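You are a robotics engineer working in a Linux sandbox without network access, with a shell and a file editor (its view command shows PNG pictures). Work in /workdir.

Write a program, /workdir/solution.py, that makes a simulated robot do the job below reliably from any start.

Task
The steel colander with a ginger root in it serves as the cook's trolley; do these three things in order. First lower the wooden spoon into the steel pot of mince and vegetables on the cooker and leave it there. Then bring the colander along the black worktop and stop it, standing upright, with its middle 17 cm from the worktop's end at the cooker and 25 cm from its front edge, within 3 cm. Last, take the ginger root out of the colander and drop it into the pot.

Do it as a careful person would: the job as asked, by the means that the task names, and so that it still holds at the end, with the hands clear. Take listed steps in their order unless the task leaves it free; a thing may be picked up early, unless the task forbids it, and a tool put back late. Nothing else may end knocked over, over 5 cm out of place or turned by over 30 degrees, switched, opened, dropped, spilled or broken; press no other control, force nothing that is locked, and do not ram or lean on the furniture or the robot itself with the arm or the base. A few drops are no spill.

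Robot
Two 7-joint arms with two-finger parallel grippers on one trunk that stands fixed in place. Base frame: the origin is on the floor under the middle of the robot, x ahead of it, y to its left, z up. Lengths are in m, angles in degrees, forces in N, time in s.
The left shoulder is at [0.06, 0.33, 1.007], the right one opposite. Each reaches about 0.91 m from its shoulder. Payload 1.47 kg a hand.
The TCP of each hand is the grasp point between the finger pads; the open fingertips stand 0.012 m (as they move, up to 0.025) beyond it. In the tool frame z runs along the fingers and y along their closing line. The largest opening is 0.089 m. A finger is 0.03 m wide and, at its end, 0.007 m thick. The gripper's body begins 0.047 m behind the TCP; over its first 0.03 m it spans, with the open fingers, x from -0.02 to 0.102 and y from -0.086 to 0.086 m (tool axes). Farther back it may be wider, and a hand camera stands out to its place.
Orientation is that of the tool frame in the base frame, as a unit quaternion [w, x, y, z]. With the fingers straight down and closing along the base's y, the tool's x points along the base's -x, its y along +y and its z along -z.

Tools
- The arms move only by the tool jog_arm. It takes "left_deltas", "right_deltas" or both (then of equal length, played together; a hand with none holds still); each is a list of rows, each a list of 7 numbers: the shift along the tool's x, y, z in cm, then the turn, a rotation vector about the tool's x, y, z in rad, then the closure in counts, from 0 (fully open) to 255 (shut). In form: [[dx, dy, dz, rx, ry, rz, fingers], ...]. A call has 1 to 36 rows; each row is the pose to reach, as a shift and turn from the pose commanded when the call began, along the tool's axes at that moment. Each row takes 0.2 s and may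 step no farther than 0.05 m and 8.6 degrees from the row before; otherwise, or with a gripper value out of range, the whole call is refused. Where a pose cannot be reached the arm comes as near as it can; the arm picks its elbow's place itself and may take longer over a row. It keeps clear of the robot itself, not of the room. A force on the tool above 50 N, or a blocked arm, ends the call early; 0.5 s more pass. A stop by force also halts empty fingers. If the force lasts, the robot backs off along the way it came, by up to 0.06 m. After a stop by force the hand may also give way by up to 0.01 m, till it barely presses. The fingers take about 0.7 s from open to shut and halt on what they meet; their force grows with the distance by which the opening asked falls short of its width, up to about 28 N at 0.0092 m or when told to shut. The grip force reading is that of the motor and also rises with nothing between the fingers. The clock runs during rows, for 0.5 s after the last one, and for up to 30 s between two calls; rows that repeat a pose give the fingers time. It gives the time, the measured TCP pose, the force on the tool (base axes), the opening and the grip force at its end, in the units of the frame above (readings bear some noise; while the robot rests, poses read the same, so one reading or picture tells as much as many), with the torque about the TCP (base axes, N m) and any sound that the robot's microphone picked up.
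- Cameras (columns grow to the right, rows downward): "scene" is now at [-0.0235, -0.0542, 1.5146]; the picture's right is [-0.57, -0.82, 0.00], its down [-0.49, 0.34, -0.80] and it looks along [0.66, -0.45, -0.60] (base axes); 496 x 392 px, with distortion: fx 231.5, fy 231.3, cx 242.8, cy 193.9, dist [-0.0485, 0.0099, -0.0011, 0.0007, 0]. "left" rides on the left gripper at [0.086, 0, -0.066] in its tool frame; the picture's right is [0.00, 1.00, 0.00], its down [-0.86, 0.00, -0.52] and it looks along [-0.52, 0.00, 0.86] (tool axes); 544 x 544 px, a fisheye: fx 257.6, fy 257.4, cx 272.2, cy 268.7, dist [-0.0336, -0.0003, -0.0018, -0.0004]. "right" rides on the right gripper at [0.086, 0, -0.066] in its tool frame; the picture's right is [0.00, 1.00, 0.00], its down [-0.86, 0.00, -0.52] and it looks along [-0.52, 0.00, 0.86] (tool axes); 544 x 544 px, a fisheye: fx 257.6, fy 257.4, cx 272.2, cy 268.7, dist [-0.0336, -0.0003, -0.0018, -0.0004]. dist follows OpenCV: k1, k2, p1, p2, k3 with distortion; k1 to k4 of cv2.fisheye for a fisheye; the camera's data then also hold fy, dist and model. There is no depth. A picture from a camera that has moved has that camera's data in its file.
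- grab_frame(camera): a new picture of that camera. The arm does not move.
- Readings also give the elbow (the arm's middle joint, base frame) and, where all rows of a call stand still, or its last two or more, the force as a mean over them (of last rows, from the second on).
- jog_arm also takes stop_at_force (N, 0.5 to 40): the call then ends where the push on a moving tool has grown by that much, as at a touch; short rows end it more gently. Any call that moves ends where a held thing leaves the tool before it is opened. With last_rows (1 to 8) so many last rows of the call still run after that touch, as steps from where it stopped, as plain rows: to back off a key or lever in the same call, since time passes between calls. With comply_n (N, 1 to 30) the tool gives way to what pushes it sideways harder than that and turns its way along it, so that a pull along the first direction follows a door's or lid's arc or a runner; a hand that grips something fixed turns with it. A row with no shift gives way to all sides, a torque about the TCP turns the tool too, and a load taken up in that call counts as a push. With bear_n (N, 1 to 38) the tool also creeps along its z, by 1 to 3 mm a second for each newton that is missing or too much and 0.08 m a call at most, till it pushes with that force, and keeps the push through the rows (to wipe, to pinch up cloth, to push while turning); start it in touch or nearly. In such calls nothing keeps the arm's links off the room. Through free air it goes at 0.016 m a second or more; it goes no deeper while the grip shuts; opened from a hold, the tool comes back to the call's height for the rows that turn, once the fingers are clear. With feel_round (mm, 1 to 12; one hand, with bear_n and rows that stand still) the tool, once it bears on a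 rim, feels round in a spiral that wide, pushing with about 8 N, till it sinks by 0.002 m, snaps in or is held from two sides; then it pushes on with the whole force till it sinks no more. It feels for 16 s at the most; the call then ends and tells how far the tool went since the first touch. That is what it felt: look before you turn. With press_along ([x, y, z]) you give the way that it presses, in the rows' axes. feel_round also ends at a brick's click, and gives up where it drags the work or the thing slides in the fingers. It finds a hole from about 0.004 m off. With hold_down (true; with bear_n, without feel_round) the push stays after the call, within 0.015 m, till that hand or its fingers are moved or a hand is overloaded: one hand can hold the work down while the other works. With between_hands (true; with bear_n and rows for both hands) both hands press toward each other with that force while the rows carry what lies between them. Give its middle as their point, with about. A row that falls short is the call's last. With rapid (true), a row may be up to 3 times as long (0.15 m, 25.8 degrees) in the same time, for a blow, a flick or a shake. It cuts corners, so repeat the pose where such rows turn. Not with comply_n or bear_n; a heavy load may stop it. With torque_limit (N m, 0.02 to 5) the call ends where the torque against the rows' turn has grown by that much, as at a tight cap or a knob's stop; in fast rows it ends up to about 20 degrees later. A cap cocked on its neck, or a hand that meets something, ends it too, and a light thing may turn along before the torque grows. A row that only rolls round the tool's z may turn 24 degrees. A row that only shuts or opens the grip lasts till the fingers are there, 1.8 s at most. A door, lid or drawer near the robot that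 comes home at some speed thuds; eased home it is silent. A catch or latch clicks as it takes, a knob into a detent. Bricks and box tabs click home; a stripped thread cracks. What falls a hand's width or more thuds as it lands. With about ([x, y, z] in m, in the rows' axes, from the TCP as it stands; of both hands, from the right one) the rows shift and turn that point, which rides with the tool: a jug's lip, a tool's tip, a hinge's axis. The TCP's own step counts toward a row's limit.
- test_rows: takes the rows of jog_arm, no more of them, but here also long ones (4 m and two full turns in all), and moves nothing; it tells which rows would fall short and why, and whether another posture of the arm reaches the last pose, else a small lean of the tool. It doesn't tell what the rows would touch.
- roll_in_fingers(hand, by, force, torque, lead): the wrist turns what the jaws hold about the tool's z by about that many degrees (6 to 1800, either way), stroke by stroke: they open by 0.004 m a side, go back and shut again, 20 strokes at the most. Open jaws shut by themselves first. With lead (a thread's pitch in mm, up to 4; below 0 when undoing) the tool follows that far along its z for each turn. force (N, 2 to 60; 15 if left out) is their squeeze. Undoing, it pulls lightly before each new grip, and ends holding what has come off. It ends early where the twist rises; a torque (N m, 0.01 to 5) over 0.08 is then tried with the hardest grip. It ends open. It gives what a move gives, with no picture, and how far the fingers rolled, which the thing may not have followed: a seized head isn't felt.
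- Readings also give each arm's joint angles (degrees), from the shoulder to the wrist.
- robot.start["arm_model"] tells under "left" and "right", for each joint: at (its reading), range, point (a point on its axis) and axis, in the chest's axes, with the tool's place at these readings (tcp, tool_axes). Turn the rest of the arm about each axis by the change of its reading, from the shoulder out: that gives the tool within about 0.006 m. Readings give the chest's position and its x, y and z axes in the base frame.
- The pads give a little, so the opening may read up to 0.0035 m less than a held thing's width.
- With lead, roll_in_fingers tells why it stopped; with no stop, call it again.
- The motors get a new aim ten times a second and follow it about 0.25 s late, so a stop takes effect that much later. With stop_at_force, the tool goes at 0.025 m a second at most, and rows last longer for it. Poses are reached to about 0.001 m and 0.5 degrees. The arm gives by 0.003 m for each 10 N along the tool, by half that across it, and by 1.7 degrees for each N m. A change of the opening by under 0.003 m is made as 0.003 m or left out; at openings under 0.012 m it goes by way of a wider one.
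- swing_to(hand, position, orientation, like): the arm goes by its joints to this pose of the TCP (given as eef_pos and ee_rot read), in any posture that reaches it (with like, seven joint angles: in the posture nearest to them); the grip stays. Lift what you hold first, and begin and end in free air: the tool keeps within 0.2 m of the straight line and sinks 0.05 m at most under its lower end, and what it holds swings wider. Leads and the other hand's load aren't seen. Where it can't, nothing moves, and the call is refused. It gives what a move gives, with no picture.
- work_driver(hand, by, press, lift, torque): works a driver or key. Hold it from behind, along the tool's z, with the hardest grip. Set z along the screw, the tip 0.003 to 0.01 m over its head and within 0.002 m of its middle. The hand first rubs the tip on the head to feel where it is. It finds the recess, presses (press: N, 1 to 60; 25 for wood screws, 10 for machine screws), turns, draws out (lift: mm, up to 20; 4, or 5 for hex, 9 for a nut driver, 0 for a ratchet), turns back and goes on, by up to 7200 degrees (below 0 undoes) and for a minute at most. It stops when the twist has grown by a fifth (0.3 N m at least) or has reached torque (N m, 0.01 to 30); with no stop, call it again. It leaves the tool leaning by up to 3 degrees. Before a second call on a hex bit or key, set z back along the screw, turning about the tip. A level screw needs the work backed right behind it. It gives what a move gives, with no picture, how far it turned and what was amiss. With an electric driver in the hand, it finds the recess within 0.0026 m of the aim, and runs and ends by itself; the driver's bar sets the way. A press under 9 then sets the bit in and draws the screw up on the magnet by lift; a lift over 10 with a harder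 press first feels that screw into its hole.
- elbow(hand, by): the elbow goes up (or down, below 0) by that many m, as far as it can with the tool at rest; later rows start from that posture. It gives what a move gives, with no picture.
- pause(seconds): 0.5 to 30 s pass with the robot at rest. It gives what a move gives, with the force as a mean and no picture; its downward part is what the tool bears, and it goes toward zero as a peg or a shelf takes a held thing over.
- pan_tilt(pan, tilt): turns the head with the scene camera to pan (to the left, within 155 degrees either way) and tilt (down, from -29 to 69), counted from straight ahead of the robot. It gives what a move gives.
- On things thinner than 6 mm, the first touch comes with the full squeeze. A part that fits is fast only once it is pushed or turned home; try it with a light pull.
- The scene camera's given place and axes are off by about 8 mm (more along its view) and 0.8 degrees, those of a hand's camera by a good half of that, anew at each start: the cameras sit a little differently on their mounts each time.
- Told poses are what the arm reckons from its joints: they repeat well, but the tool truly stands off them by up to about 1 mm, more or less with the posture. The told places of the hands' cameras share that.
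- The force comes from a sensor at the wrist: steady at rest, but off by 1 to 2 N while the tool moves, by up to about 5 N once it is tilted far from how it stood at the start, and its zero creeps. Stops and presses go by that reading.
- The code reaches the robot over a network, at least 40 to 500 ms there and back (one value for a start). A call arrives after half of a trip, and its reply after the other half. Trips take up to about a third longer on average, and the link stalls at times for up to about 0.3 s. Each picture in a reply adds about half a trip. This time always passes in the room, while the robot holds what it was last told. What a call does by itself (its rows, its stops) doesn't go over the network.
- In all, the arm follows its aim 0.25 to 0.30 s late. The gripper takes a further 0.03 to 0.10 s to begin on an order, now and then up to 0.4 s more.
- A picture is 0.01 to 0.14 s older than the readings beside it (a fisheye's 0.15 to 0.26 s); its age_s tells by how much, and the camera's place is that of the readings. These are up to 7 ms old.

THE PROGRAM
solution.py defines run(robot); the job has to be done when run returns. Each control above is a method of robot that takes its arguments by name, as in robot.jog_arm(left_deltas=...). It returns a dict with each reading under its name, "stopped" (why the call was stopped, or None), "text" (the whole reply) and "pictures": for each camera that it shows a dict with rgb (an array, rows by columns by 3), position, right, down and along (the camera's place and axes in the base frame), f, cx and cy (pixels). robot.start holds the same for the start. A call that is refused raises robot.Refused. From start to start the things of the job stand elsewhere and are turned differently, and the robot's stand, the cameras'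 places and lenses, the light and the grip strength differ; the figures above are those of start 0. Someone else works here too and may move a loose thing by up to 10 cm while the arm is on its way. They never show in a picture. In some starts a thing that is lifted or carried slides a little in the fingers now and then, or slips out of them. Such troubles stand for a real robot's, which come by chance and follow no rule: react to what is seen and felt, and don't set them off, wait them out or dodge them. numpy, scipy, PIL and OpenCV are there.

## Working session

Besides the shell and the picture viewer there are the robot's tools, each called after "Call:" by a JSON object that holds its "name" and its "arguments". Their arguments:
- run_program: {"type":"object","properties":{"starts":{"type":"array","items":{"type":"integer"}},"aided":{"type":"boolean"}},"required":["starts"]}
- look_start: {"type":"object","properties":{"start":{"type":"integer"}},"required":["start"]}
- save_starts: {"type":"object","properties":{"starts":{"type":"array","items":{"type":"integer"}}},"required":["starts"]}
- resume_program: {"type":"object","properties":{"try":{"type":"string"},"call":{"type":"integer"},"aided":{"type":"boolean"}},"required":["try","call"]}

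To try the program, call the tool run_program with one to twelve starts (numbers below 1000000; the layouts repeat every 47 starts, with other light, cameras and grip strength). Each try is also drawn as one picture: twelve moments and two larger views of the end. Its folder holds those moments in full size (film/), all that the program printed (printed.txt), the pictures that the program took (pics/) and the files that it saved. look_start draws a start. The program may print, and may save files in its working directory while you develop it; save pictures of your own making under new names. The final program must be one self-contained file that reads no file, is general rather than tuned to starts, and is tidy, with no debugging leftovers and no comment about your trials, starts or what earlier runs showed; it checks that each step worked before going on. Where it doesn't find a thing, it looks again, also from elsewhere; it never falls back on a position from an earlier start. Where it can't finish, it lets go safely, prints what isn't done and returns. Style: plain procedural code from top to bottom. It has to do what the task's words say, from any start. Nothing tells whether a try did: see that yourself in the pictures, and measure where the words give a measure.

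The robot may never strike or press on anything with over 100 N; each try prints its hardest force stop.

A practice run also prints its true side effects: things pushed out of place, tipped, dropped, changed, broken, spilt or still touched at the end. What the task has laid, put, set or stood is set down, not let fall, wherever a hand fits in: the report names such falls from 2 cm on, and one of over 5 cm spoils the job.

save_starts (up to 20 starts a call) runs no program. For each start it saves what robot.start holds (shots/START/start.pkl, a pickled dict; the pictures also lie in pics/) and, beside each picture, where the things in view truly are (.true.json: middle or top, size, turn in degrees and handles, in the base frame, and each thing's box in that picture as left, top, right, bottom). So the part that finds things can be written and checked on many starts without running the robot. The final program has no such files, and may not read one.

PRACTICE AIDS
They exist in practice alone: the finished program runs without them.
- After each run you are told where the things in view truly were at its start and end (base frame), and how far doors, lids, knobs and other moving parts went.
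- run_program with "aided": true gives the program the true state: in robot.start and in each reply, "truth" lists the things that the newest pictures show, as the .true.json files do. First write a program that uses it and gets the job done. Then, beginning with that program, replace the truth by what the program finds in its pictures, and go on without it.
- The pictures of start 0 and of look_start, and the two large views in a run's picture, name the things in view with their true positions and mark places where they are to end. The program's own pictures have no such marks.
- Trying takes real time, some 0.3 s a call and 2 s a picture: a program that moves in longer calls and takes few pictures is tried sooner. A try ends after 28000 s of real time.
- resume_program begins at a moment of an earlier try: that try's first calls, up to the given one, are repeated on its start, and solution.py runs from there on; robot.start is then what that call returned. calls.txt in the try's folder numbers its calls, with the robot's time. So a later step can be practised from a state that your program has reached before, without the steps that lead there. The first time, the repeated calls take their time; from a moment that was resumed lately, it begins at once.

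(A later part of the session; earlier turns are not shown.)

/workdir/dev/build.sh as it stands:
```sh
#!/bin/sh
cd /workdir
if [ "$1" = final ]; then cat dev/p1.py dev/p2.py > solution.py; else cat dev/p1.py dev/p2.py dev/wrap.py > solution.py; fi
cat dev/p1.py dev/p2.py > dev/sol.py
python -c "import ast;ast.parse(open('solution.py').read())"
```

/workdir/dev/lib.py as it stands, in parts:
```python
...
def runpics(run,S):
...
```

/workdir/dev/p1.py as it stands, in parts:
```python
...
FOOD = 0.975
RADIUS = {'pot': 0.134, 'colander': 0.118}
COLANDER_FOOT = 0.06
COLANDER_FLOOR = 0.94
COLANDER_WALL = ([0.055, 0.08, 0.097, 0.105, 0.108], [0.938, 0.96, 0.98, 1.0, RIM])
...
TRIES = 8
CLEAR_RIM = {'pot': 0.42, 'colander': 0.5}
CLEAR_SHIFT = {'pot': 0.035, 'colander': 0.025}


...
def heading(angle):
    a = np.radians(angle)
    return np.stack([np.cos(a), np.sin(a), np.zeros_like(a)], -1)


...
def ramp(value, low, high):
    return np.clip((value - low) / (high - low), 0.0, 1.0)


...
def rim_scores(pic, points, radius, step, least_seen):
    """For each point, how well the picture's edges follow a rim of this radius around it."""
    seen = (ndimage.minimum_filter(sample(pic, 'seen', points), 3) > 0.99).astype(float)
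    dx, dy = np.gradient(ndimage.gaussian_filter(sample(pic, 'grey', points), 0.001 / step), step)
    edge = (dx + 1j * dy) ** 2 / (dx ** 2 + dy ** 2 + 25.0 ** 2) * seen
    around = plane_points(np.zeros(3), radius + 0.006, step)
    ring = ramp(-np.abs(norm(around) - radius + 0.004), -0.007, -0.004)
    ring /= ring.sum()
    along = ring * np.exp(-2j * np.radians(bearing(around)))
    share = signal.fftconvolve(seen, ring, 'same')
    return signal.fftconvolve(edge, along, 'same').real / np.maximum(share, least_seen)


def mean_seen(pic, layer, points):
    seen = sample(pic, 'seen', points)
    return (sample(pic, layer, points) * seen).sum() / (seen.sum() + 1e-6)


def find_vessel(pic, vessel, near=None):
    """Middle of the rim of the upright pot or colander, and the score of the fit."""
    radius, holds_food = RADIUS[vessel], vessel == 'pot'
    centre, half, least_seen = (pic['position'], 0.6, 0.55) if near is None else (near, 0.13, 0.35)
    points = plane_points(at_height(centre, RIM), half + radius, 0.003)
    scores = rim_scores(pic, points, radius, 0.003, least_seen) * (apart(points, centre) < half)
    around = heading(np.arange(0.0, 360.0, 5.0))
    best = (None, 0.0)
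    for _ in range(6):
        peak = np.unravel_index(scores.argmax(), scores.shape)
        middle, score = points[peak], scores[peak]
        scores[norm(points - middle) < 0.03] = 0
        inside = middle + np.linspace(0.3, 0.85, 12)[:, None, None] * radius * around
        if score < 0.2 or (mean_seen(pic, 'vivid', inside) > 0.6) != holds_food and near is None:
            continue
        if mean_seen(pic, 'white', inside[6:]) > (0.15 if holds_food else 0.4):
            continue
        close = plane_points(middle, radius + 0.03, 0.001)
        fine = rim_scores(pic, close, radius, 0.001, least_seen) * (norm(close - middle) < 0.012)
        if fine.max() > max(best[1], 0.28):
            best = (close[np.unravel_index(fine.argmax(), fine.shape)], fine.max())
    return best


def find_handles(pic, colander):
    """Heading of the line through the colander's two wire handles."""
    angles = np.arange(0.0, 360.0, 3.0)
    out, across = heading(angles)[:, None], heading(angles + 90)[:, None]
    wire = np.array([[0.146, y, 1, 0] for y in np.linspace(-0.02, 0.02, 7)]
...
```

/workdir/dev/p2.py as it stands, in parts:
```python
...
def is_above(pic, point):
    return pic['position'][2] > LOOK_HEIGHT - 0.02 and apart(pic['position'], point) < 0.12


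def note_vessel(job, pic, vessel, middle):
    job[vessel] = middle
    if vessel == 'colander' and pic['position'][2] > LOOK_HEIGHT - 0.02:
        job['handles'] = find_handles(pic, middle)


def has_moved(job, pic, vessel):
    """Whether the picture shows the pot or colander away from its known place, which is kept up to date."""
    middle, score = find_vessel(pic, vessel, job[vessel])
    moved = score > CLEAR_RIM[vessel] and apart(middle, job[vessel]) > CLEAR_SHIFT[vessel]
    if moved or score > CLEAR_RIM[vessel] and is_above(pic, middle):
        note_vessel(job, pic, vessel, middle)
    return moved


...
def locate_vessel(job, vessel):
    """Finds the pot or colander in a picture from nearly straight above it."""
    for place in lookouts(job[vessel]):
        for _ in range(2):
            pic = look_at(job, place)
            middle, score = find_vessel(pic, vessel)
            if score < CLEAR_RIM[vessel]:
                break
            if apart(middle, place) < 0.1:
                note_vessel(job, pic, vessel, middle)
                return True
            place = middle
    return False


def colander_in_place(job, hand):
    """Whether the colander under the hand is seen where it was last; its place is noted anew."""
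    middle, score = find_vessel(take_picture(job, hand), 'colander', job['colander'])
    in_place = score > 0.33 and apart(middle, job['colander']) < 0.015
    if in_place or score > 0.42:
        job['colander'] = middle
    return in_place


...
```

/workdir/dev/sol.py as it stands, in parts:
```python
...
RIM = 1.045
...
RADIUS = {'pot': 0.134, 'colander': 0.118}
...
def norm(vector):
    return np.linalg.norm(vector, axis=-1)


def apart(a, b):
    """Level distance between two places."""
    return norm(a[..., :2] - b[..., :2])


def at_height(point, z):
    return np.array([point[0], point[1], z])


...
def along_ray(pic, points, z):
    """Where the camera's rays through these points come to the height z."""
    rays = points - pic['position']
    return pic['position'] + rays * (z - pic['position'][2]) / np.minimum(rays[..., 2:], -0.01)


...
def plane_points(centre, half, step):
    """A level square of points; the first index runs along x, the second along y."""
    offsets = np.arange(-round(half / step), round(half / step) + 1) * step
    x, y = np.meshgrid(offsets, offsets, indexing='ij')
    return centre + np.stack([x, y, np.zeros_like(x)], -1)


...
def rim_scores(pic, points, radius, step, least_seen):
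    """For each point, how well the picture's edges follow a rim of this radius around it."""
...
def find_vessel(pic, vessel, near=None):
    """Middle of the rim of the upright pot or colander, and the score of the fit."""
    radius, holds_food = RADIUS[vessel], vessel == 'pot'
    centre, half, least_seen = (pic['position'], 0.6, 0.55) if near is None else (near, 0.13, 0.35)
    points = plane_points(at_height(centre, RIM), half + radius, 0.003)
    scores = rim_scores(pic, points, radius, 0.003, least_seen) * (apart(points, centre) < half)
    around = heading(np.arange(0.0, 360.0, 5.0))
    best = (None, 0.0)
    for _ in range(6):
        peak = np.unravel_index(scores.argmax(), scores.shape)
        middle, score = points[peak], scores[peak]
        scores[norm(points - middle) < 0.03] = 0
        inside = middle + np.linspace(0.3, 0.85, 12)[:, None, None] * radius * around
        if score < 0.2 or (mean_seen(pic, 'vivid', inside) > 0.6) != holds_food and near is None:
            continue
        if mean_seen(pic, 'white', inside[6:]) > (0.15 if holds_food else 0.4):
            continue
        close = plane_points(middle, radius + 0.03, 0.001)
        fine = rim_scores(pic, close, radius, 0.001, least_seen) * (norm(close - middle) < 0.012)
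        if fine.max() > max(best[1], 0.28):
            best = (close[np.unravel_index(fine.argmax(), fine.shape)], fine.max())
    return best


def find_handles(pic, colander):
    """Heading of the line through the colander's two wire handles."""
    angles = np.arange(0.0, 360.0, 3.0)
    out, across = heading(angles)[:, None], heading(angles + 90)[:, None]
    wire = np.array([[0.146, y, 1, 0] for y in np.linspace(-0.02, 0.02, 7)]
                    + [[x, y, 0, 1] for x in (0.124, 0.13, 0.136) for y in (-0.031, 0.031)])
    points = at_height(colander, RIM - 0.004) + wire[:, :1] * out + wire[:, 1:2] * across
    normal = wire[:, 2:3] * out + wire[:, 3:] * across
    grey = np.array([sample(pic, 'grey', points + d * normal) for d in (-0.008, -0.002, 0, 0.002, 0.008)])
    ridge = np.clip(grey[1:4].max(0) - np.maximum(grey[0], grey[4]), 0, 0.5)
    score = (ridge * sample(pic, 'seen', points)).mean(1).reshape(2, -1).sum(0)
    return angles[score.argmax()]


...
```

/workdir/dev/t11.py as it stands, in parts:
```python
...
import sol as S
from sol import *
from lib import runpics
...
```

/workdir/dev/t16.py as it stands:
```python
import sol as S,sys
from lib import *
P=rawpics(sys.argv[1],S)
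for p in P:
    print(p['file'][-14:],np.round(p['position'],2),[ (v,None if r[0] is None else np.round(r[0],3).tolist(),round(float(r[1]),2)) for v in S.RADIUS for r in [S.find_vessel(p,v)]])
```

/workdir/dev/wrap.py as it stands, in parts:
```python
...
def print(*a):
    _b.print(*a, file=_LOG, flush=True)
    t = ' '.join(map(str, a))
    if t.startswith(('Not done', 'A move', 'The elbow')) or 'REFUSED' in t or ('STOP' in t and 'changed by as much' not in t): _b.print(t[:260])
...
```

```bash
cd /workdir/dev; cp sol.py sol_old.py; python - <<'EOF'
s=open('p1.py').read()
a=s[s.index("        close = plane_points(middle, radius + 0.03, 0.001)"):s.index("def find_handles")]
b='''        for depth_error in (0.0, -0.012, 0.012):
            close = plane_points(along_ray(pic, middle, RIM + depth_error), radius + 0.03, 0.0015)
            fine = rim_scores(pic, close, radius, 0.0015, least_seen) - 3 * abs(depth_error)
            fine *= norm(close - close.mean((0, 1))) < 0.012
            if fine.max() > max(best[1], 0.28):
                best = (at_height(close[np.unravel_index(fine.argmax(), fine.shape)], RIM), fine.max())
    return best


'''
s=s.replace(a,b)
open('p1.py','w').write(s)
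EOF
sh build.sh final; python t16.py 018_start131
sed 's/^import sol as S/import sol_old as S/; s/^from sol import/from sol_old import/' t11.py > t11o.py
(time python t11o.py 015_start2 015_start11 016_start21 016_start26 017_start25 017_start27 017_start28 017_start20) > o_old.txt 2>&1 &
(time python t11.py 015_start2 015_start11 016_start21 016_start26 017_start25 017_start27 017_start28 017_start20) > o_new.txt 2>&1; wait; cut -c1-230 o_old.txt o_new.txt
```

```text
s/007_left.png [0.39 0.37 1.4 ] [('pot', [0.759, 0.44, 1.045], 0.6), ('colander', [0.382, -0.068, 1.045], 0.66)]
/008_right.png [ 0.39 -0.37  1.4 ] [('pot', None, 0.0), ('colander', [0.377, -0.091, 1.045], 0.56)]
s/010_left.png [0.71 0.43 1.34] [('pot', [0.757, 0.441, 1.045], 0.72), ('colander', [0.61, -0.111, 1.045], 0.29)]
/014_right.png [ 0.35 -0.09  1.35] [('pot', None, 0.0), ('colander', [0.382, -0.084, 1.045], 0.55)]
s/019_left.png [0.35 0.11 1.34] [('pot', [0.764, 0.441, 1.045], 0.59), ('colander', [0.382, -0.076, 1.045], 0.75)]
/024_right.png [ 0.35 -0.1   1.35] [('pot', None, 0.0), ('colander', [0.382, -0.084, 1.045], 0.57)]
/027_right.png [ 0.38 -0.22  1.35] [('pot', None, 0.0), ('colander', [0.381, -0.088, 1.045], 0.64)]
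/029_right.png [ 0.35 -0.11  1.35] [('pot', None, 0.0), ('colander', [0.382, -0.084, 1.045], 0.56)]
/032_right.png [ 0.25 -0.05  1.35] [('pot', None, 0.0), ('colander', [0.382, -0.08, 1.045], 0.51)]
/035_right.png [ 0.5  -0.09  1.35] [('pot', [0.761, 0.44, 1.045], 0.33), ('colander', [0.386, -0.086, 1.045], 0.65)]
/038_right.png [ 0.35 -0.11  1.35] [('pot', None, 0.0), ('colander', [0.382, -0.084, 1.045], 0.57)]
/041_right.png [ 0.48 -0.87  1.34] [('pot', None, 0.0), ('colander', [0.794, -1.226, 1.045], 0.36)]
/043_right.png [ 0.47 -0.58  1.34] [('pot', None, 0.0), ('colander', None, 0.0)]
/047_right.png [ 0.46 -0.3   1.35] [('pot', None, 0.0), ('colander', [0.38, -0.09, 1.045], 0.66)]
/050_right.png [ 0.35 -0.1   1.35] [('pot', None, 0.0), ('colander', [0.382, -0.083, 1.045], 0.56)]
s/055_left.png [0.47 0.02 1.35] [('pot', [0.763, 0.44, 1.045], 0.58), ('colander', [0.385, -0.076, 1.045], 0.76)]
/059_right.png [ 0.36 -0.1   1.35] [('pot', None, 0.0), ('colander', [0.382, -0.083, 1.045], 0.57)]
s/062_left.png [0.46 0.3  1.35] [('pot', [0.759, 0.44, 1.045], 0.62), ('colander', [0.384, -0.071, 1.045], 0.69)]
/066_right.png [ 0.35 -0.1   1.35] [('pot', None, 0.0), ('colander', [0.382, -0.084, 1.045], 0.59)]
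s/070_left.png [0.47 0.58 1.35] [('pot', [0.756, 0.441, 1.045], 0.64), ('colander', [0.577, 1.063, 1.045], 0.31)]
('colander', 'any', '', 'far') n 106 good 62 score 0.33/0.61 err 9/21 BAD [(0.76, 23, 'start26', 13), (0.76, 26, 'start26', 21), (0.76, 25, 'start26', 5)]
('colander', 'any', '', 'near') n 87 good 87 score 0.45/0.60 err 4/10 BAD []
('colander', 'any', 'ginger', 'near') n 1 good 1 score 0.64/0.64 err 7/7 BAD []
('colander', 'hover', '', 'far') n 57 good 37 score 0.31/0.57 err 9/19 BAD []
('colander', 'hover', '', 'near') n 58 good 56 score 0.43/0.58 err 6/19 BAD []
('colander', 'hover', 'ginger', 'far') n 8 good 5 score 0.58/0.76 err 9/19 BAD []
('colander', 'hover', 'ginger', 'near') n 8 good 8 score 0.55/0.58 err 6/11 BAD []
('colander', 'hover', 'spoon', 'far') n 7 good 0  BAD []
('colander', 'look', '', 'far') n 48 good 35 score 0.30/0.72 err 8/21 BAD [(0.73, 24, 'start26', 4), (0.63, 29, 'start26', 36), (0.31, 142, 'start25', 10)]
('colander', 'look', '', 'near') n 38 good 38 score 0.53/0.60 err 4/9 BAD []
('pot', 'any', '', 'far') n 154 good 122 score 0.28/0.55 err 6/18 BAD []
('pot', 'any', '', 'near') n 39 good 39 score 0.50/0.62 err 5/12 BAD []
('pot', 'any', 'ginger', 'far') n 1 good 1 score 0.52/0.52 err 1/1 BAD []
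('pot', 'hover', '', 'far') n 93 good 25 score 0.30/0.45 err 7/21 BAD [(0.6, 28, 'start21', 0), (0.42, 24, 'start28', 14), (0.4, 98, 'start28', 28)]
('pot', 'hover', 'ginger', 'far') n 8 good 5 score 0.41/0.50 err 17/19 BAD [(0.52, 32, 'start11', 21)]
('pot', 'hover', 'ginger', 'near') n 8 good 8 score 0.53/0.60 err 3/6 BAD []
('pot', 'hover', 'spoon', 'far') n 2 good 2 score 0.57/0.57 err 7/8 BAD []
('pot', 'hover', 'spoon', 'near') n 17 good 17 score 0.48/0.59 err 7/20 BAD []
('pot', 'look', '', 'far') n 52 good 52 score 0.44/0.56 err 6/16 BAD []
('pot', 'look', '', 'near') n 27 good 27 score 0.50/0.63 err 4/11 BAD []

real	3m3.162s
user	2m56.652s
sys	0m3.838s
('colander', 'any', '', 'far') n 106 good 58 score 0.34/0.62 err 8/22 BAD [(0.76, 23, 'start26', 13), (0.76, 25, 'start26', 5), (0.76, 26, 'start26', 21)]
('colander', 'any', '', 'near') n 87 good 87 score 0.45/0.66 err 5/10 BAD []
('colander', 'any', 'ginger', 'near') n 1 good 1 score 0.65/0.65 err 7/7 BAD []
('colander', 'hover', '', 'far') n 57 good 37 score 0.31/0.59 err 10/20 BAD [(0.28, 43, '_start2', 7)]
('colander', 'hover', '', 'near') n 58 good 56 score 0.48/0.62 err 6/12 BAD []
('colander', 'hover', 'ginger', 'far') n 8 good 5 score 0.58/0.76 err 9/20 BAD []
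('colander', 'hover', 'ginger', 'near') n 8 good 8 score 0.56/0.60 err 6/11 BAD []
('colander', 'hover', 'spoon', 'far') n 7 good 0  BAD []
('colander', 'look', '', 'far') n 48 good 34 score 0.46/0.72 err 8/21 BAD [(0.73, 25, 'start26', 4), (0.62, 28, 'start26', 36), (0.32, 143, 'start25', 10)]
('colander', 'look', '', 'near') n 38 good 38 score 0.57/0.66 err 5/9 BAD []
('pot', 'any', '', 'far') n 154 good 118 score 0.30/0.57 err 10/22 BAD [(0.6, 22, 'start20', 21), (0.57, 22, 'start20', 27), (0.56, 22, 'start20', 38)]
('pot', 'any', '', 'near') n 39 good 39 score 0.50/0.63 err 5/11 BAD []
('pot', 'any', 'ginger', 'far') n 1 good 1 score 0.52/0.52 err 17/17 BAD []
('pot', 'hover', '', 'far') n 93 good 26 score 0.29/0.48 err 10/22 BAD [(0.6, 27, 'start21', 0), (0.41, 99, 'start28', 28), (0.36, 33, 'start26', 39)]
('pot', 'hover', 'ginger', 'far') n 8 good 6 score 0.41/0.51 err 14/17 BAD [(0.3, 28, '_start2', 26)]
('pot', 'hover', 'ginger', 'near') n 8 good 8 score 0.53/0.58 err 5/10 BAD []
('pot', 'hover', 'spoon', 'far') n 2 good 2 score 0.56/0.57 err 8/8 BAD []
('pot', 'hover', 'spoon', 'near') n 17 good 17 score 0.48/0.59 err 10/20 BAD []
('pot', 'look', '', 'far') n 52 good 52 score 0.45/0.57 err 9/21 BAD []
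('pot', 'look', '', 'near') n 27 good 27 score 0.51/0.64 err 6/11 BAD []

real	3m22.409s
user	3m19.178s
sys	0m2.353s
```

```bash
cd /workdir/dev; cat > t19.py <<'EOF'
import sys,glob,os,time,collections
import sol as S
from sol import *
from lib import runpics
S.RADIUS['pot']=float(sys.argv[1])
R=collections.defaultdict(list)
for r in sorted(sum([glob.glob('../runs/%s*'%a) for a in sys.argv[2:]],[])):
    r=os.path.basename(r); P=runpics(r,S); last={}
    for p in P:
        for k,v in p['truth'].items(): last.setdefault(k,v)
    for i,p in enumerate(P):
        last.update(p['truth']); who=p['meta']['who']; w=p['meta']['width']
        load='ginger' if .06<w<.08 else 'spoon' if .004<w<.025 else ''
        for v,n in (('pot','steel pot'),):
            c=np.array(last[n]['centre']); d=apart(p['position'],c)
            if d>.6 or p['position'][2]<RIM+.03: continue
            m,sc=find_vessel(p,v,c+[.03,-.02,0])
            R[(v,'look' if 'look_at' in who else 'hover',load,'near' if d<.2 else 'far')].append((sc,1000*apart(m,c) if m is not None else -1,r[-7:],i))
for k in sorted(R):
    a=np.array([x[:2] for x in R[k]]); good=(a[:,1]>=0)&(a[:,1]<22)
    print(k,'n',len(a),'good',good.sum(),('score %.2f/%.2f err %.0f/%.0f'%(a[good,0].min(),np.median(a[good,0]),np.median(a[good,1]),a[good,1].max()) if good.any() else ''),'BAD',[(round(float(x[0]),2),int(x[1]),x[2],x[3]) for x in sorted(R[k],reverse=True) if x[1]>=22][:3])
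EOF
RUNS="015_start2 015_start11 016_start21 016_start26 017_start25 017_start27 017_start28 017_start20"
python t19.py 0.131 $RUNS > o1.txt & python t19.py 0.129 $RUNS > o2.txt; wait; cut -c1-230 o1.txt; echo; cut -c1-230 o2.txt
```

```text
('pot', 'hover', '', 'far') n 93 good 23 score 0.30/0.57 err 7/18 BAD [(0.57, 39, 'start26', 0), (0.56, 30, 'start21', 0), (0.43, 102, 'start28', 28)]
('pot', 'hover', 'ginger', 'far') n 8 good 6 score 0.43/0.51 err 12/19 BAD [(0.3, 28, '_start2', 26)]
('pot', 'hover', 'ginger', 'near') n 8 good 8 score 0.59/0.63 err 3/12 BAD []
('pot', 'hover', 'spoon', 'far') n 2 good 2 score 0.56/0.57 err 10/11 BAD []
('pot', 'hover', 'spoon', 'near') n 17 good 17 score 0.50/0.59 err 7/17 BAD []
('pot', 'look', '', 'far') n 122 good 122 score 0.40/0.61 err 5/21 BAD []
('pot', 'look', '', 'near') n 39 good 39 score 0.58/0.68 err 5/11 BAD []
('pot', 'look', 'ginger', 'far') n 1 good 1 score 0.58/0.58 err 3/3 BAD []

('pot', 'hover', '', 'far') n 93 good 23 score 0.30/0.59 err 8/20 BAD [(0.56, 47, 'start21', 0), (0.44, 104, 'start28', 28), (0.42, 23, 'start20', 44)]
('pot', 'hover', 'ginger', 'far') n 8 good 7 score 0.31/0.48 err 12/17 BAD [(0.5, 25, 'start28', 21)]
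('pot', 'hover', 'ginger', 'near') n 8 good 8 score 0.55/0.61 err 4/14 BAD []
('pot', 'hover', 'spoon', 'far') n 2 good 2 score 0.56/0.58 err 12/13 BAD []
('pot', 'hover', 'spoon', 'near') n 17 good 17 score 0.52/0.59 err 8/18 BAD []
('pot', 'look', '', 'far') n 122 good 121 score 0.39/0.63 err 6/18 BAD [(0.56, 23, 'start28', 17)]
('pot', 'look', '', 'near') n 39 good 39 score 0.60/0.67 err 4/12 BAD []
('pot', 'look', 'ginger', 'far') n 1 good 1 score 0.59/0.59 err 5/5 BAD []
```

```bash
cd /workdir/dev; python - <<'EOF'
s=open('p1.py').read()
def rep(a,b,n=1):
    global s
    assert s.count(a)==n,(a,s.count(a)); s=s.replace(a,b)
rep("RADIUS = {'pot': 0.134, 'colander': 0.118}\n","RADIUS = {'pot': 0.134, 'colander': 0.118}\nRIM_BAND = {'pot': 0.127, 'colander': 0.114}\n")
rep("CLEAR_RIM = {'pot': 0.42, 'colander': 0.5}\nCLEAR_SHIFT = {'pot': 0.035, 'colander': 0.025}\n","CLEAR_RIM = 0.43\nCLEAR_SHIFT = {'pot': 0.028, 'colander': 0.018}\n")
rep("around = plane_points(np.zeros(3), radius + 0.006, step)\n    ring = ramp(-np.abs(norm(around) - radius + 0.004), -0.007, -0.004)",
    "around = plane_points(np.zeros(3), radius + 0.01, step)\n    ring = ramp(-np.abs(norm(around) - radius), -0.007, -0.004)")
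a=s[s.index("def find_vessel("):s.index("def find_handles")]
b='''def find_vessel(pic, vessel, near=None):
    """Middle of the rim of the upright pot or colander, and the score of the fit."""
    radius, holds_food = RIM_BAND[vessel], vessel == 'pot'
    centre, half, least_seen = (pic['position'], 0.6, 0.55) if near is None else (near, 0.13, 0.35)
    points = plane_points(at_height(centre, RIM), half + radius + 0.005, 0.003)
    scores = rim_scores(pic, points, radius, 0.003, least_seen) * (apart(points, centre) < half)
    around = heading(np.arange(0.0, 360.0, 5.0))
    best = (None, 0.0)
    for _ in range(6):
        peak = np.unravel_index(scores.argmax(), scores.shape)
        middle, score = points[peak], scores[peak]
        scores[norm(points - middle) < 0.03] = 0
        inside = middle + np.linspace(0.3, 0.88, 12)[:, None, None] * radius * around
        if score < 0.2 or (mean_seen(pic, 'vivid', inside) > 0.6) != holds_food and near is None:
            continue
        if mean_seen(pic, 'white', inside[6:]) > (0.15 if holds_food else 0.4):
            continue
        for depth_error in (0.0, -0.012, 0.012):
            close = plane_points(along_ray(pic, middle, RIM + depth_error), radius + 0.03, 0.0015)
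            doubt = 2.5 * abs(depth_error) + 0.3 * max(apart(middle, centre) - 0.25, 0.0)
            fine = rim_scores(pic, close, radius, 0.0015, least_seen) - doubt
            fine *= norm(close - close.mean((0, 1))) < 0.012
            if fine.max() > max(best[1], 0.28):
                best = (at_height(close[np.unravel_index(fine.argmax(), fine.shape)], RIM), fine.max())
    return best


'''
rep(a,b)
open('p1.py','w').write(s)
s=open('p2.py').read()
rep('''    moved = score > CLEAR_RIM[vessel] and apart(middle, job[vessel]) > CLEAR_SHIFT[vessel]
    if moved or score > CLEAR_RIM[vessel] and is_above(pic, middle):
        note_vessel(job, pic, vessel, middle)
''','''    if score < CLEAR_RIM:
        return False
    moved = apart(middle, job[vessel]) > CLEAR_SHIFT[vessel] + 0.05 * apart(middle, pic['position'])
    if moved or is_above(pic, middle):
        note_vessel(job, pic, vessel, middle)
''')
rep("if score < CLEAR_RIM[vessel]:","if score < CLEAR_RIM:")
rep("if in_place or score > 0.42:","if in_place or score > CLEAR_RIM:")
open('p2.py','w').write(s)
EOF
sh build.sh final; python t16.py 018_start131 | cut -c1-150
(python t11.py 015_start2 015_start13 016_start21 016_start26 017_start25 016_start24 015_start19) > o1.txt 2>&1 &
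(python t11.py 017_start27 017_start28 017_start20 017_start29 017_start30 017_start22 016_start23) > o2.txt 2>&1; wait; cut -c1-230 o1.txt; echo; cut -c1-230 o2.txt
```

```text
s/007_left.png [0.39 0.37 1.4 ] [('pot', [0.759, 0.439, 1.045], 0.62), ('colander', [0.382, -0.068, 1.045], 0.6)]
/008_right.png [ 0.39 -0.37  1.4 ] [('pot', None, 0.0), ('colander', [0.377, -0.091, 1.045], 0.55)]
s/010_left.png [0.71 0.43 1.34] [('pot', [0.757, 0.443, 1.045], 0.71), ('colander', None, 0.0)]
/014_right.png [ 0.35 -0.09  1.35] [('pot', None, 0.0), ('colander', [0.382, -0.084, 1.045], 0.55)]
s/019_left.png [0.35 0.11 1.34] [('pot', [0.761, 0.438, 1.045], 0.55), ('colander', [0.382, -0.076, 1.045], 0.75)]
/024_right.png [ 0.35 -0.1   1.35] [('pot', None, 0.0), ('colander', [0.382, -0.084, 1.045], 0.57)]
/027_right.png [ 0.38 -0.22  1.35] [('pot', None, 0.0), ('colander', [0.381, -0.088, 1.045], 0.65)]
/029_right.png [ 0.35 -0.11  1.35] [('pot', None, 0.0), ('colander', [0.382, -0.084, 1.045], 0.57)]
/032_right.png [ 0.25 -0.05  1.35] [('pot', None, 0.0), ('colander', [0.382, -0.08, 1.045], 0.51)]
/035_right.png [ 0.5  -0.09  1.35] [('pot', None, 0.0), ('colander', [0.386, -0.086, 1.045], 0.65)]
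/038_right.png [ 0.35 -0.11  1.35] [('pot', None, 0.0), ('colander', [0.382, -0.084, 1.045], 0.58)]
/041_right.png [ 0.48 -0.87  1.34] [('pot', None, 0.0), ('colander', [0.794, -1.226, 1.045], 0.29)]
/043_right.png [ 0.47 -0.58  1.34] [('pot', None, 0.0), ('colander', None, 0.0)]
/047_right.png [ 0.46 -0.3   1.35] [('pot', None, 0.0), ('colander', [0.38, -0.09, 1.045], 0.67)]
/050_right.png [ 0.35 -0.1   1.35] [('pot', None, 0.0), ('colander', [0.382, -0.083, 1.045], 0.57)]
s/055_left.png [0.47 0.02 1.35] [('pot', [0.76, 0.436, 1.045], 0.55), ('colander', [0.385, -0.076, 1.045], 0.76)]
/059_right.png [ 0.36 -0.1   1.35] [('pot', None, 0.0), ('colander', [0.382, -0.083, 1.045], 0.57)]
s/062_left.png [0.46 0.3  1.35] [('pot', [0.758, 0.44, 1.045], 0.61), ('colander', [0.384, -0.071, 1.045], 0.65)]
/066_right.png [ 0.35 -0.1   1.35] [('pot', None, 0.0), ('colander', [0.382, -0.084, 1.045], 0.59)]
s/070_left.png [0.47 0.58 1.35] [('pot', [0.756, 0.44, 1.045], 0.63), ('colander', None, 0.0)]
('colander', 'any', '', 'far') n 103 good 57 score 0.39/0.59 err 9/22 BAD [(0.73, 23, 'start26', 13), (0.73, 25, 'start26', 5), (0.73, 26, 'start26', 21)]
('colander', 'any', '', 'near') n 73 good 73 score 0.58/0.69 err 5/10 BAD []
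('colander', 'any', 'ginger', 'far') n 39 good 2 score 0.30/0.40 err 10/10 BAD [(0.51, 680, 'start13', 82), (0.51, 682, 'start13', 37), (0.5, 682, 'start13', 58)]
('colander', 'any', 'ginger', 'near') n 15 good 3 score 0.31/0.41 err 7/11 BAD [(0.29, 567, 'start13', 28)]
('colander', 'hover', '', 'far') n 54 good 31 score 0.35/0.63 err 9/19 BAD [(0.28, 43, '_start2', 7)]
('colander', 'hover', '', 'near') n 56 good 54 score 0.48/0.60 err 4/12 BAD []
('colander', 'hover', 'ginger', 'far') n 21 good 3 score 0.58/0.58 err 11/20 BAD []
('colander', 'hover', 'ginger', 'near') n 8 good 8 score 0.59/0.60 err 5/7 BAD []
('colander', 'hover', 'spoon', 'far') n 6 good 0  BAD []
('colander', 'look', '', 'far') n 51 good 40 score 0.36/0.70 err 9/21 BAD [(0.73, 25, 'start26', 4), (0.62, 28, 'start26', 36), (0.32, 143, 'start25', 10)]
('colander', 'look', '', 'near') n 28 good 28 score 0.59/0.69 err 4/9 BAD []
('colander', 'look', 'ginger', 'far') n 9 good 0  BAD []
('colander', 'look', 'ginger', 'near') n 8 good 3 score 0.45/0.49 err 10/10 BAD []
('pot', 'any', '', 'far') n 144 good 113 score 0.29/0.56 err 5/18 BAD [(0.48, 25, 'start19', 22), (0.3, 25, 'start19', 3), (0.28, 27, 'start19', 17)]
('pot', 'any', '', 'near') n 32 good 32 score 0.59/0.67 err 5/12 BAD []
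('pot', 'any', 'ginger', 'far') n 53 good 42 score 0.35/0.55 err 8/18 BAD [(0.46, 26, 'start13', 56), (0.45, 29, 'start13', 35)]
('pot', 'any', 'ginger', 'near') n 1 good 1 score 0.60/0.60 err 5/5 BAD []
('pot', 'hover', '', 'far') n 92 good 18 score 0.30/0.59 err 5/19 BAD [(0.58, 39, 'start26', 0), (0.57, 46, 'start21', 0), (0.4, 24, 'start26', 53)]
('pot', 'hover', 'ginger', 'far') n 10 good 8 score 0.42/0.47 err 15/20 BAD [(0.53, 32, 'start19', 26), (0.31, 28, '_start2', 26)]
('pot', 'hover', 'ginger', 'near') n 21 good 9 score 0.29/0.63 err 8/17 BAD [(0.41, 31, 'start24', 51), (0.41, 30, 'start24', 39), (0.41, 31, 'start24', 50)]
('pot', 'hover', 'spoon', 'far') n 2 good 2 score 0.56/0.57 err 10/11 BAD []
('pot', 'hover', 'spoon', 'near') n 19 good 19 score 0.50/0.57 err 6/17 BAD []
('pot', 'look', '', 'far') n 58 good 57 score 0.52/0.60 err 5/17 BAD [(0.68, 24, 'start19', 22)]
('pot', 'look', '', 'near') n 20 good 20 score 0.59/0.68 err 5/11 BAD []
('pot', 'look', 'ginger', 'far') n 24 good 22 score 0.45/0.57 err 9/22 BAD [(0.56, 22, 'start13', 58), (0.51, 27, 'start13', 56)]

('colander', 'any', '', 'far') n 85 good 51 score 0.28/0.56 err 7/22 BAD [(0.4, 361, 'start22', 34), (0.4, 764, 'start23', 19), (0.4, 537, 'start23', 12)]
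('colander', 'any', '', 'near') n 79 good 79 score 0.45/0.66 err 5/10 BAD []
('colander', 'hover', '', 'far') n 47 good 32 score 0.31/0.53 err 7/20 BAD []
('colander', 'hover', '', 'near') n 46 good 46 score 0.44/0.61 err 5/10 BAD []
('colander', 'hover', 'ginger', 'far') n 7 good 6 score 0.75/0.76 err 6/9 BAD []
('colander', 'hover', 'ginger', 'near') n 7 good 7 score 0.56/0.60 err 5/11 BAD []
('colander', 'hover', 'spoon', 'far') n 5 good 0  BAD []
('colander', 'look', '', 'far') n 37 good 25 score 0.29/0.72 err 8/18 BAD [(0.3, 147, 'start30', 10), (0.3, 139, 'start20', 10)]
('colander', 'look', '', 'near') n 38 good 38 score 0.58/0.66 err 5/9 BAD []
('pot', 'any', '', 'far') n 129 good 95 score 0.29/0.56 err 6/21 BAD [(0.43, 24, 'start29', 22), (0.43, 24, 'start29', 27)]
('pot', 'any', '', 'near') n 35 good 35 score 0.60/0.67 err 4/10 BAD []
('pot', 'hover', '', 'far') n 73 good 24 score 0.31/0.59 err 9/20 BAD [(0.43, 96, 'start28', 28), (0.42, 25, 'start20', 44), (0.41, 25, 'start28', 14)]
('pot', 'hover', 'ginger', 'far') n 7 good 6 score 0.32/0.53 err 14/17 BAD []
('pot', 'hover', 'ginger', 'near') n 7 good 7 score 0.57/0.61 err 3/6 BAD []
('pot', 'hover', 'spoon', 'far') n 1 good 1 score 0.63/0.63 err 11/11 BAD []
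('pot', 'hover', 'spoon', 'near') n 7 good 7 score 0.56/0.59 err 8/16 BAD []
('pot', 'look', '', 'far') n 48 good 47 score 0.44/0.61 err 7/19 BAD [(0.65, 24, 'start29', 22)]
('pot', 'look', '', 'near') n 23 good 23 score 0.60/0.68 err 4/8 BAD []
```

Call:
{"name": "run_program", "arguments": {"starts": [131,178,150,151,152,153]}}

```text
start 131: the program ran to its end; ended at 407 s after 171 calls; force stops 0; side effects: none; picture: runs/019_start131/film.png
truly, at the start (base frame, m): wooden spoon middle [0.42, 0.168, 0.926], turned -3.0 degrees; steel pot middle [0.754, 0.437, 0.991], turned -150.0 degrees; colander middle [0.38, -0.08, 0.982], turned -90.0 degrees; black worktop top [0.59, -0.56, 0.92], turned -90.0 degrees; ginger root middle [0.47, -0.08, 0.934], turned -90.0 degrees; jar lid middle [0.555, -0.125, 1.02], turned -130.0 degrees; lid middle [0.555, -0.28, 1.187], turned -120.0 degrees; garlic paste jar middle [0.555, -0.125, 0.971], turned -130.0 degrees; sunflower oil bottle middle [0.555, -0.28, 1.056], turned -120.0 degrees
truly, at the end (base frame, m): wooden spoon middle [0.734, 0.507, 1.03], turned -73.0 degrees; steel pot middle [0.754, 0.437, 0.991], turned -150.0 degrees; colander middle [0.474, 0.092, 0.982], turned -90.0 degrees; black worktop top [0.59, -0.56, 0.92], turned -90.0 degrees; ginger root middle [0.694, 0.424, 0.987], turned 7.0 degrees; lid middle [0.555, -0.28, 1.187], turned -120.0 degrees; sunflower oil bottle middle [0.555, -0.28, 1.056], turned -120.0 degrees; spice plate middle [0.38, -0.55, 0.933], turned -90.0 degrees; medium burner cap middle [0.492, 0.431, 0.919], turned -90.0 degrees; onion bowl middle [0.585, -0.405, 0.957], turned -90.0 degrees; jar lid middle [0.555, -0.125, 1.02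], turned -130.0 degrees
truly, parts that move: front right burner knob turns from 0 (shut) to 170 (open) degrees: 0 at the start, 0 to 0 on the way, 0 at the end; back right burner knob turns from 0 (shut) to 170 (open) degrees: 0 at the start, 0 to 0 on the way, 0 at the end; top drawer slides from 0 (shut) to 475 (open) mm: 0 at the start, 0 to 0 on the way, 0 at the end; second drawer slides from 0 (shut) to 475 (open) mm: 0 at the start, 0 to 0 on the way, 0 at the end
The spoon is in the pot.
The ginger is not in the colander yet.
The ginger is not in the colander yet.
The ginger is not in the colander yet.
The ginger is not in the colander yet.
The colander stands at its place with the ginger.
The ginger is in the pot.
The job is done.

start 178: the program ran to its end; ended at 329 s after 132 calls; force stops 0; side effects: none; picture: runs/019_start178/film.png
truly, at the start (base frame, m): wooden spoon middle [0.42, 0.168, 0.926], turned -3.0 degrees; steel pot middle [0.754, 0.437, 0.991], turned -150.0 degrees; colander middle [0.38, -0.08, 0.982], turned -90.0 degrees; black worktop top [0.59, -0.56, 0.92], turned -90.0 degrees; ginger root middle [0.47, -0.08, 0.934], turned -90.0 degrees; jar lid middle [0.555, -0.125, 1.02], turned -130.0 degrees; lid middle [0.555, -0.28, 1.187], turned -120.0 degrees; garlic paste jar middle [0.555, -0.125, 0.971], turned -130.0 degrees; sunflower oil bottle middle [0.555, -0.28, 1.056], turned -120.0 degrees; medium burner cap middle [0.492, 0.431, 0.919], turned -90.0 degrees; front right burner knob middle [0.323, 0.33, 0.828], turned to 0.0 degrees (shut 0.0, open 170.0); back right burner knob middle [0.323, 0.405, 0.828], turned to 0.0 degrees (shut 0.0, open 170.0); teaspoon middle [0.575, -0.2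, 0.927], turned -10.0 degrees
truly, at the end (base frame, m): wooden spoon middle [0.73, 0.49, 1.023], turned -74.0 degrees; steel pot middle [0.754, 0.437, 0.991], turned -150.0 degrees; colander middle [0.47, 0.079, 0.982], turned -91.0 degrees; black worktop top [0.59, -0.56, 0.92], turned -90.0 degrees; ginger root middle [0.69, 0.429, 0.987], turned 1.0 degrees; lid middle [0.555, -0.28, 1.187], turned -120.0 degrees; sunflower oil bottle middle [0.555, -0.28, 1.056], turned -120.0 degrees; spice plate middle [0.38, -0.55, 0.933], turned -90.0 degrees; medium burner cap middle [0.492, 0.431, 0.919], turned -90.0 degrees; onion bowl middle [0.585, -0.405, 0.957], turned -90.0 degrees; jar lid middle [0.555, -0.125, 1.02], turned -130.0 degrees
truly, parts that move: front right burner knob turns from 0 (shut) to 170 (open) degrees: 0 at the start, 0 to 0 on the way, 0 at the end; back right burner knob turns from 0 (shut) to 170 (open) degrees: 0 at the start, 0 to 0 on the way, 0 at the end; top drawer slides from 0 (shut) to 475 (open) mm: 0 at the start, 0 to 0 on the way, 0 at the end; second drawer slides from 0 (shut) to 475 (open) mm: 0 at the start, 0 to 0 on the way, 0 at the end
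The spoon is in the pot.
The ginger is not in the colander yet.
The ginger is not in the colander yet.
The colander stands at its place with the ginger.
The ginger is in the pot.
The job is done.

start 150: the program ran to its end; ended at 318 s after 134 calls; force stops 0; side effects: none; picture: runs/019_start150/film.png
truly, at the start (base frame, m): wooden spoon middle [0.62, -0.491, 0.926], turned -177.0 degrees; steel pot middle [0.704, -0.163, 0.991], turned -150.0 degrees; colander middle [0.33, -0.68, 0.982], turned -90.0 degrees; ginger root middle [0.42, -0.68, 0.934], turned -90.0 degrees; medium burner cap middle [0.442, -0.169, 0.919], turned -90.0 degrees; small burner cap middle [0.442, 0.117, 0.919], turned -90.0 degrees; oven temperature knob middle [0.273, 0.018, 0.828], turned to 0.0 degrees (shut 0.0, open 270.0); pan support middle [0.564, -0.172, 0.918], turned -90.0 degrees; pan support middle [0.565, 0.115, 0.918], turned -90.0 degrees; back right burner knob middle [0.273, -0.195, 0.828], turned to 0.0 degrees (shut 0.0, open 170.0); front right burner knob middle [0.273, -0.27, 0.828], turned to 0.0 degrees (shut 0.0, open 170.0)
truly, at the end (base frame, m): wooden spoon middle [0.693, -0.228, 1.026], turned 101.0 degrees; steel pot middle [0.704, -0.163, 0.991], turned -150.0 degrees; colander middle [0.432, -0.518, 0.982], turned -88.0 degrees; ginger root middle [0.753, -0.124, 0.987], turned -155.0 degrees; medium burner cap middle [0.442, -0.169, 0.919], turned -90.0 degrees
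truly, parts that move: oven temperature knob turns from 0 (shut) to 270 (open) degrees: 0 at the start, 0 to 0 on the way, 0 at the end; back right burner knob turns from 0 (shut) to 170 (open) degrees: 0 at the start, 0 to 0 on the way, 0 at the end; front right burner knob turns from 0 (shut) to 170 (open) degrees: 0 at the start, 0 to 0 on the way, 0 at the end; top drawer slides from 0 (shut) to 475 (open) mm: 0 at the start, 0 to 0 on the way, 0 at the end; second drawer slides from 0 (shut) to 475 (open) mm: 0 at the start, 0 to 0 on the way, 0 at the end; third drawer slides from 0 (shut) to 475 (open) mm: 0 at the start, 0 to 0 on the way, 0 at the end
The spoon is in the pot.
The ginger is not in the colander yet.
The ginger is not in the colander yet.
The colander stands at its place with the ginger.
The ginger is in the pot.
The job is done.

start 151: the program ran to its end; ended at 289 s after 120 calls; force stops 0; side effects: none; picture: runs/019_start151/film.png
truly, at the start (base frame, m): wooden spoon middle [0.334, -0.375, 0.926], turned -164.0 degrees; steel pot middle [0.704, -0.113, 0.991], turned -150.0 degrees; colander middle [0.33, -0.63, 0.982], turned -90.0 degrees; ginger root middle [0.42, -0.63, 0.934], turned -90.0 degrees; medium burner cap middle [0.442, -0.119, 0.919], turned -90.0 degrees; small burner cap middle [0.442, 0.167, 0.919], turned -90.0 degrees; pan support middle [0.564, -0.122, 0.918], turned -90.0 degrees; oven temperature knob middle [0.273, 0.068, 0.828], turned to 0.0 degrees (shut 0.0, open 270.0); back right burner knob middle [0.273, -0.145, 0.828], turned to 0.0 degrees (shut 0.0, open 170.0); pan support middle [0.565, 0.165, 0.918], turned -90.0 degrees; front right burner knob middle [0.273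, -0.22, 0.828], turned to 0.0 degrees (shut 0.0, open 170.0)
truly, at the end (base frame, m): wooden spoon middle [0.71, -0.184, 1.028], turned 111.0 degrees; steel pot middle [0.704, -0.113, 0.991], turned -150.0 degrees; colander middle [0.437, -0.464, 0.982], turned -90.0 degrees; ginger root middle [0.753, -0.092, 0.991], turned 31.0 degrees; jar lid middle [0.505, -0.675, 1.02], turned -130.0 degrees; small burner cap middle [0.442, 0.167, 0.919], turned -90.0 degrees
truly, parts that move: oven temperature knob turns from 0 (shut) to 270 (open) degrees: 0 at the start, 0 to 0 on the way, 0 at the end; back right burner knob turns from 0 (shut) to 170 (open) degrees: 0 at the start, 0 to 0 on the way, 0 at the end; front right burner knob turns from 0 (shut) to 170 (open) degrees: 0 at the start, 0 to 0 on the way, 0 at the end; back left burner knob turns from 0 (shut) to 170 (open) degrees: 0 at the start, 0 to 0 on the way, 0 at the end; top drawer slides from 0 (shut) to 475 (open) mm: 0 at the start, 0 to 0 on the way, 0 at the end; second drawer slides from 0 (shut) to 475 (open) mm: 0 at the start, 0 to 0 on the way, 0 at the end; socket switch turns from -7 (shut) to 7 (open) degrees: -7 at the start, -7 to -7 on the way, -7 at the end; second socket switch turns from -7 (shut) to 7 (open) degrees: 7 at the start, 7 to 7 on the way, 7 at the end
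The spoon is in the pot.
The ginger is not in the colander yet.
The ginger is not in the colander yet.
The colander stands at its place with the ginger.
The ginger is in the pot.
The job is done.

start 152: the program ran to its end; ended at 278 s after 125 calls; force stops 0; side effects: none; picture: runs/019_start152/film.png
truly, at the start (base frame, m): wooden spoon middle [0.386, -0.399, 0.926], turned -170.0 degrees; steel pot middle [0.704, -0.163, 0.991], turned -150.0 degrees; colander middle [0.33, -0.68, 0.982], turned -90.0 degrees; ginger root middle [0.42, -0.68, 0.934], turned -90.0 degrees; small burner cap middle [0.442, 0.117, 0.919], turned -90.0 degrees; medium burner cap middle [0.442, -0.169, 0.919], turned -90.0 degrees; jar lid middle [0.505, -0.725, 1.02], turned -130.0 degrees; oven temperature knob middle [0.273, 0.018, 0.828], turned to 0.0 degrees (shut 0.0, open 270.0); pan support middle [0.565, 0.115, 0.918], turned -90.0 degrees; pan support middle [0.564, -0.172, 0.918], turned -90.0 degrees; garlic paste jar middle [0.505, -0.725, 0.971], turned -130.0 degrees; back left burner knob middle [0.273, 0.14, 0.828], turned to 0.0 degrees (shut 0.0, open 170.0); back right burner knob middle [0.273, -0.195, 0.828], turned to 0.0 degrees (shut 0.0, open 170.0); front right burner knob middle [0.273, -0.27, 0.828], turned to 0.0 degrees (shut 0.0, open 170.0)
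truly, at the end (base frame, m): wooden spoon middle [0.697, -0.238, 1.03], turned 100.0 degrees; steel pot middle [0.704, -0.163, 0.991], turned -150.0 degrees; colander middle [0.429, -0.52, 0.982], turned -80.0 degrees; ginger root middle [0.762, -0.147, 0.992], turned 35.0 degrees; medium burner cap middle [0.442, -0.169, 0.919], turned -90.0 degrees
truly, parts that move: oven temperature knob turns from 0 (shut) to 270 (open) degrees: 0 at the start, 0 to 0 on the way, 0 at the end; back left burner knob turns from 0 (shut) to 170 (open) degrees: 0 at the start, 0 to 0 on the way, 0 at the end; back right burner knob turns from 0 (shut) to 170 (open) degrees: 0 at the start, 0 to 0 on the way, 0 at the end; front right burner knob turns from 0 (shut) to 170 (open) degrees: 0 at the start, 0 to 0 on the way, 0 at the end; second drawer slides from 0 (shut) to 475 (open) mm: 0 at the start, 0 to 0 on the way, 0 at the end; third drawer slides from 0 (shut) to 475 (open) mm: 0 at the start, 0 to 0 on the way, 0 at the end
The spoon is in the pot.
The ginger is not in the colander yet.
The ginger is not in the colander yet.
The colander stands at its place with the ginger.
The ginger is in the pot.
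The job is done.

start 153: the program ran to its end; ended at 287 s after 118 calls; force stops 0; side effects: none; picture: runs/019_start153/film.png
truly, at the start (base frame, m): wooden spoon middle [0.593, -0.368, 0.926], turned 169.0 degrees; steel pot middle [0.754, -0.113, 0.991], turned -150.0 degrees; colander middle [0.38, -0.63, 0.982], turned -90.0 degrees; black worktop top [0.59, -1.11, 0.92], turned -90.0 degrees; ginger root middle [0.47, -0.63, 0.934], turned -90.0 degrees; medium burner cap middle [0.492, -0.119, 0.919], turned -90.0 degrees; back right burner knob middle [0.323, -0.145, 0.828], turned to 0.0 degrees (shut 0.0, open 170.0); small burner cap middle [0.492, 0.167, 0.919], turned -90.0 degrees; oven temperature knob middle [0.323, 0.068, 0.828], turned to 0.0 degrees (shut 0.0, open 270.0); pan support middle [0.614, -0.122, 0.918], turned -90.0 degrees; front right burner knob middle [0.323, -0.22, 0.828], turned to 0.0 degrees (shut 0.0, open 170.0)
truly, at the end (base frame, m): wooden spoon middle [0.759, -0.187, 1.029], turned 112.0 degrees; steel pot middle [0.754, -0.113, 0.991], turned -150.0 degrees; colander middle [0.483, -0.464, 0.982], turned -90.0 degrees; black worktop top [0.59, -1.11, 0.92], turned -90.0 degrees; ginger root middle [0.8, -0.076, 0.988], turned -11.0 degrees
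truly, parts that move: back right burner knob turns from 0 (shut) to 170 (open) degrees: 0 at the start, 0 to 0 on the way, 0 at the end; oven temperature knob turns from 0 (shut) to 270 (open) degrees: 0 at the start, 0 to 0 on the way, 0 at the end; front right burner knob turns from 0 (shut) to 170 (open) degrees: 0 at the start, 0 to 0 on the way, 0 at the end; back left burner knob turns from 0 (shut) to 170 (open) degrees: 0 at the start, 0 to 0 on the way, 0 at the end; top drawer slides from 0 (shut) to 475 (open) mm: 0 at the start, 0 to 0 on the way, 0 at the end; second drawer slides from 0 (shut) to 475 (open) mm: 0 at the start, 0 to 0 on the way, 0 at the end; third drawer slides from 0 (shut) to 475 (open) mm: 0 at the start, 0 to 0 on the way, 0 at the end
The spoon is in the pot.
The ginger is not in the colander yet.
The ginger is not in the colander yet.
The colander stands at its place with the ginger.
The ginger is in the pot.
The job is done.
```

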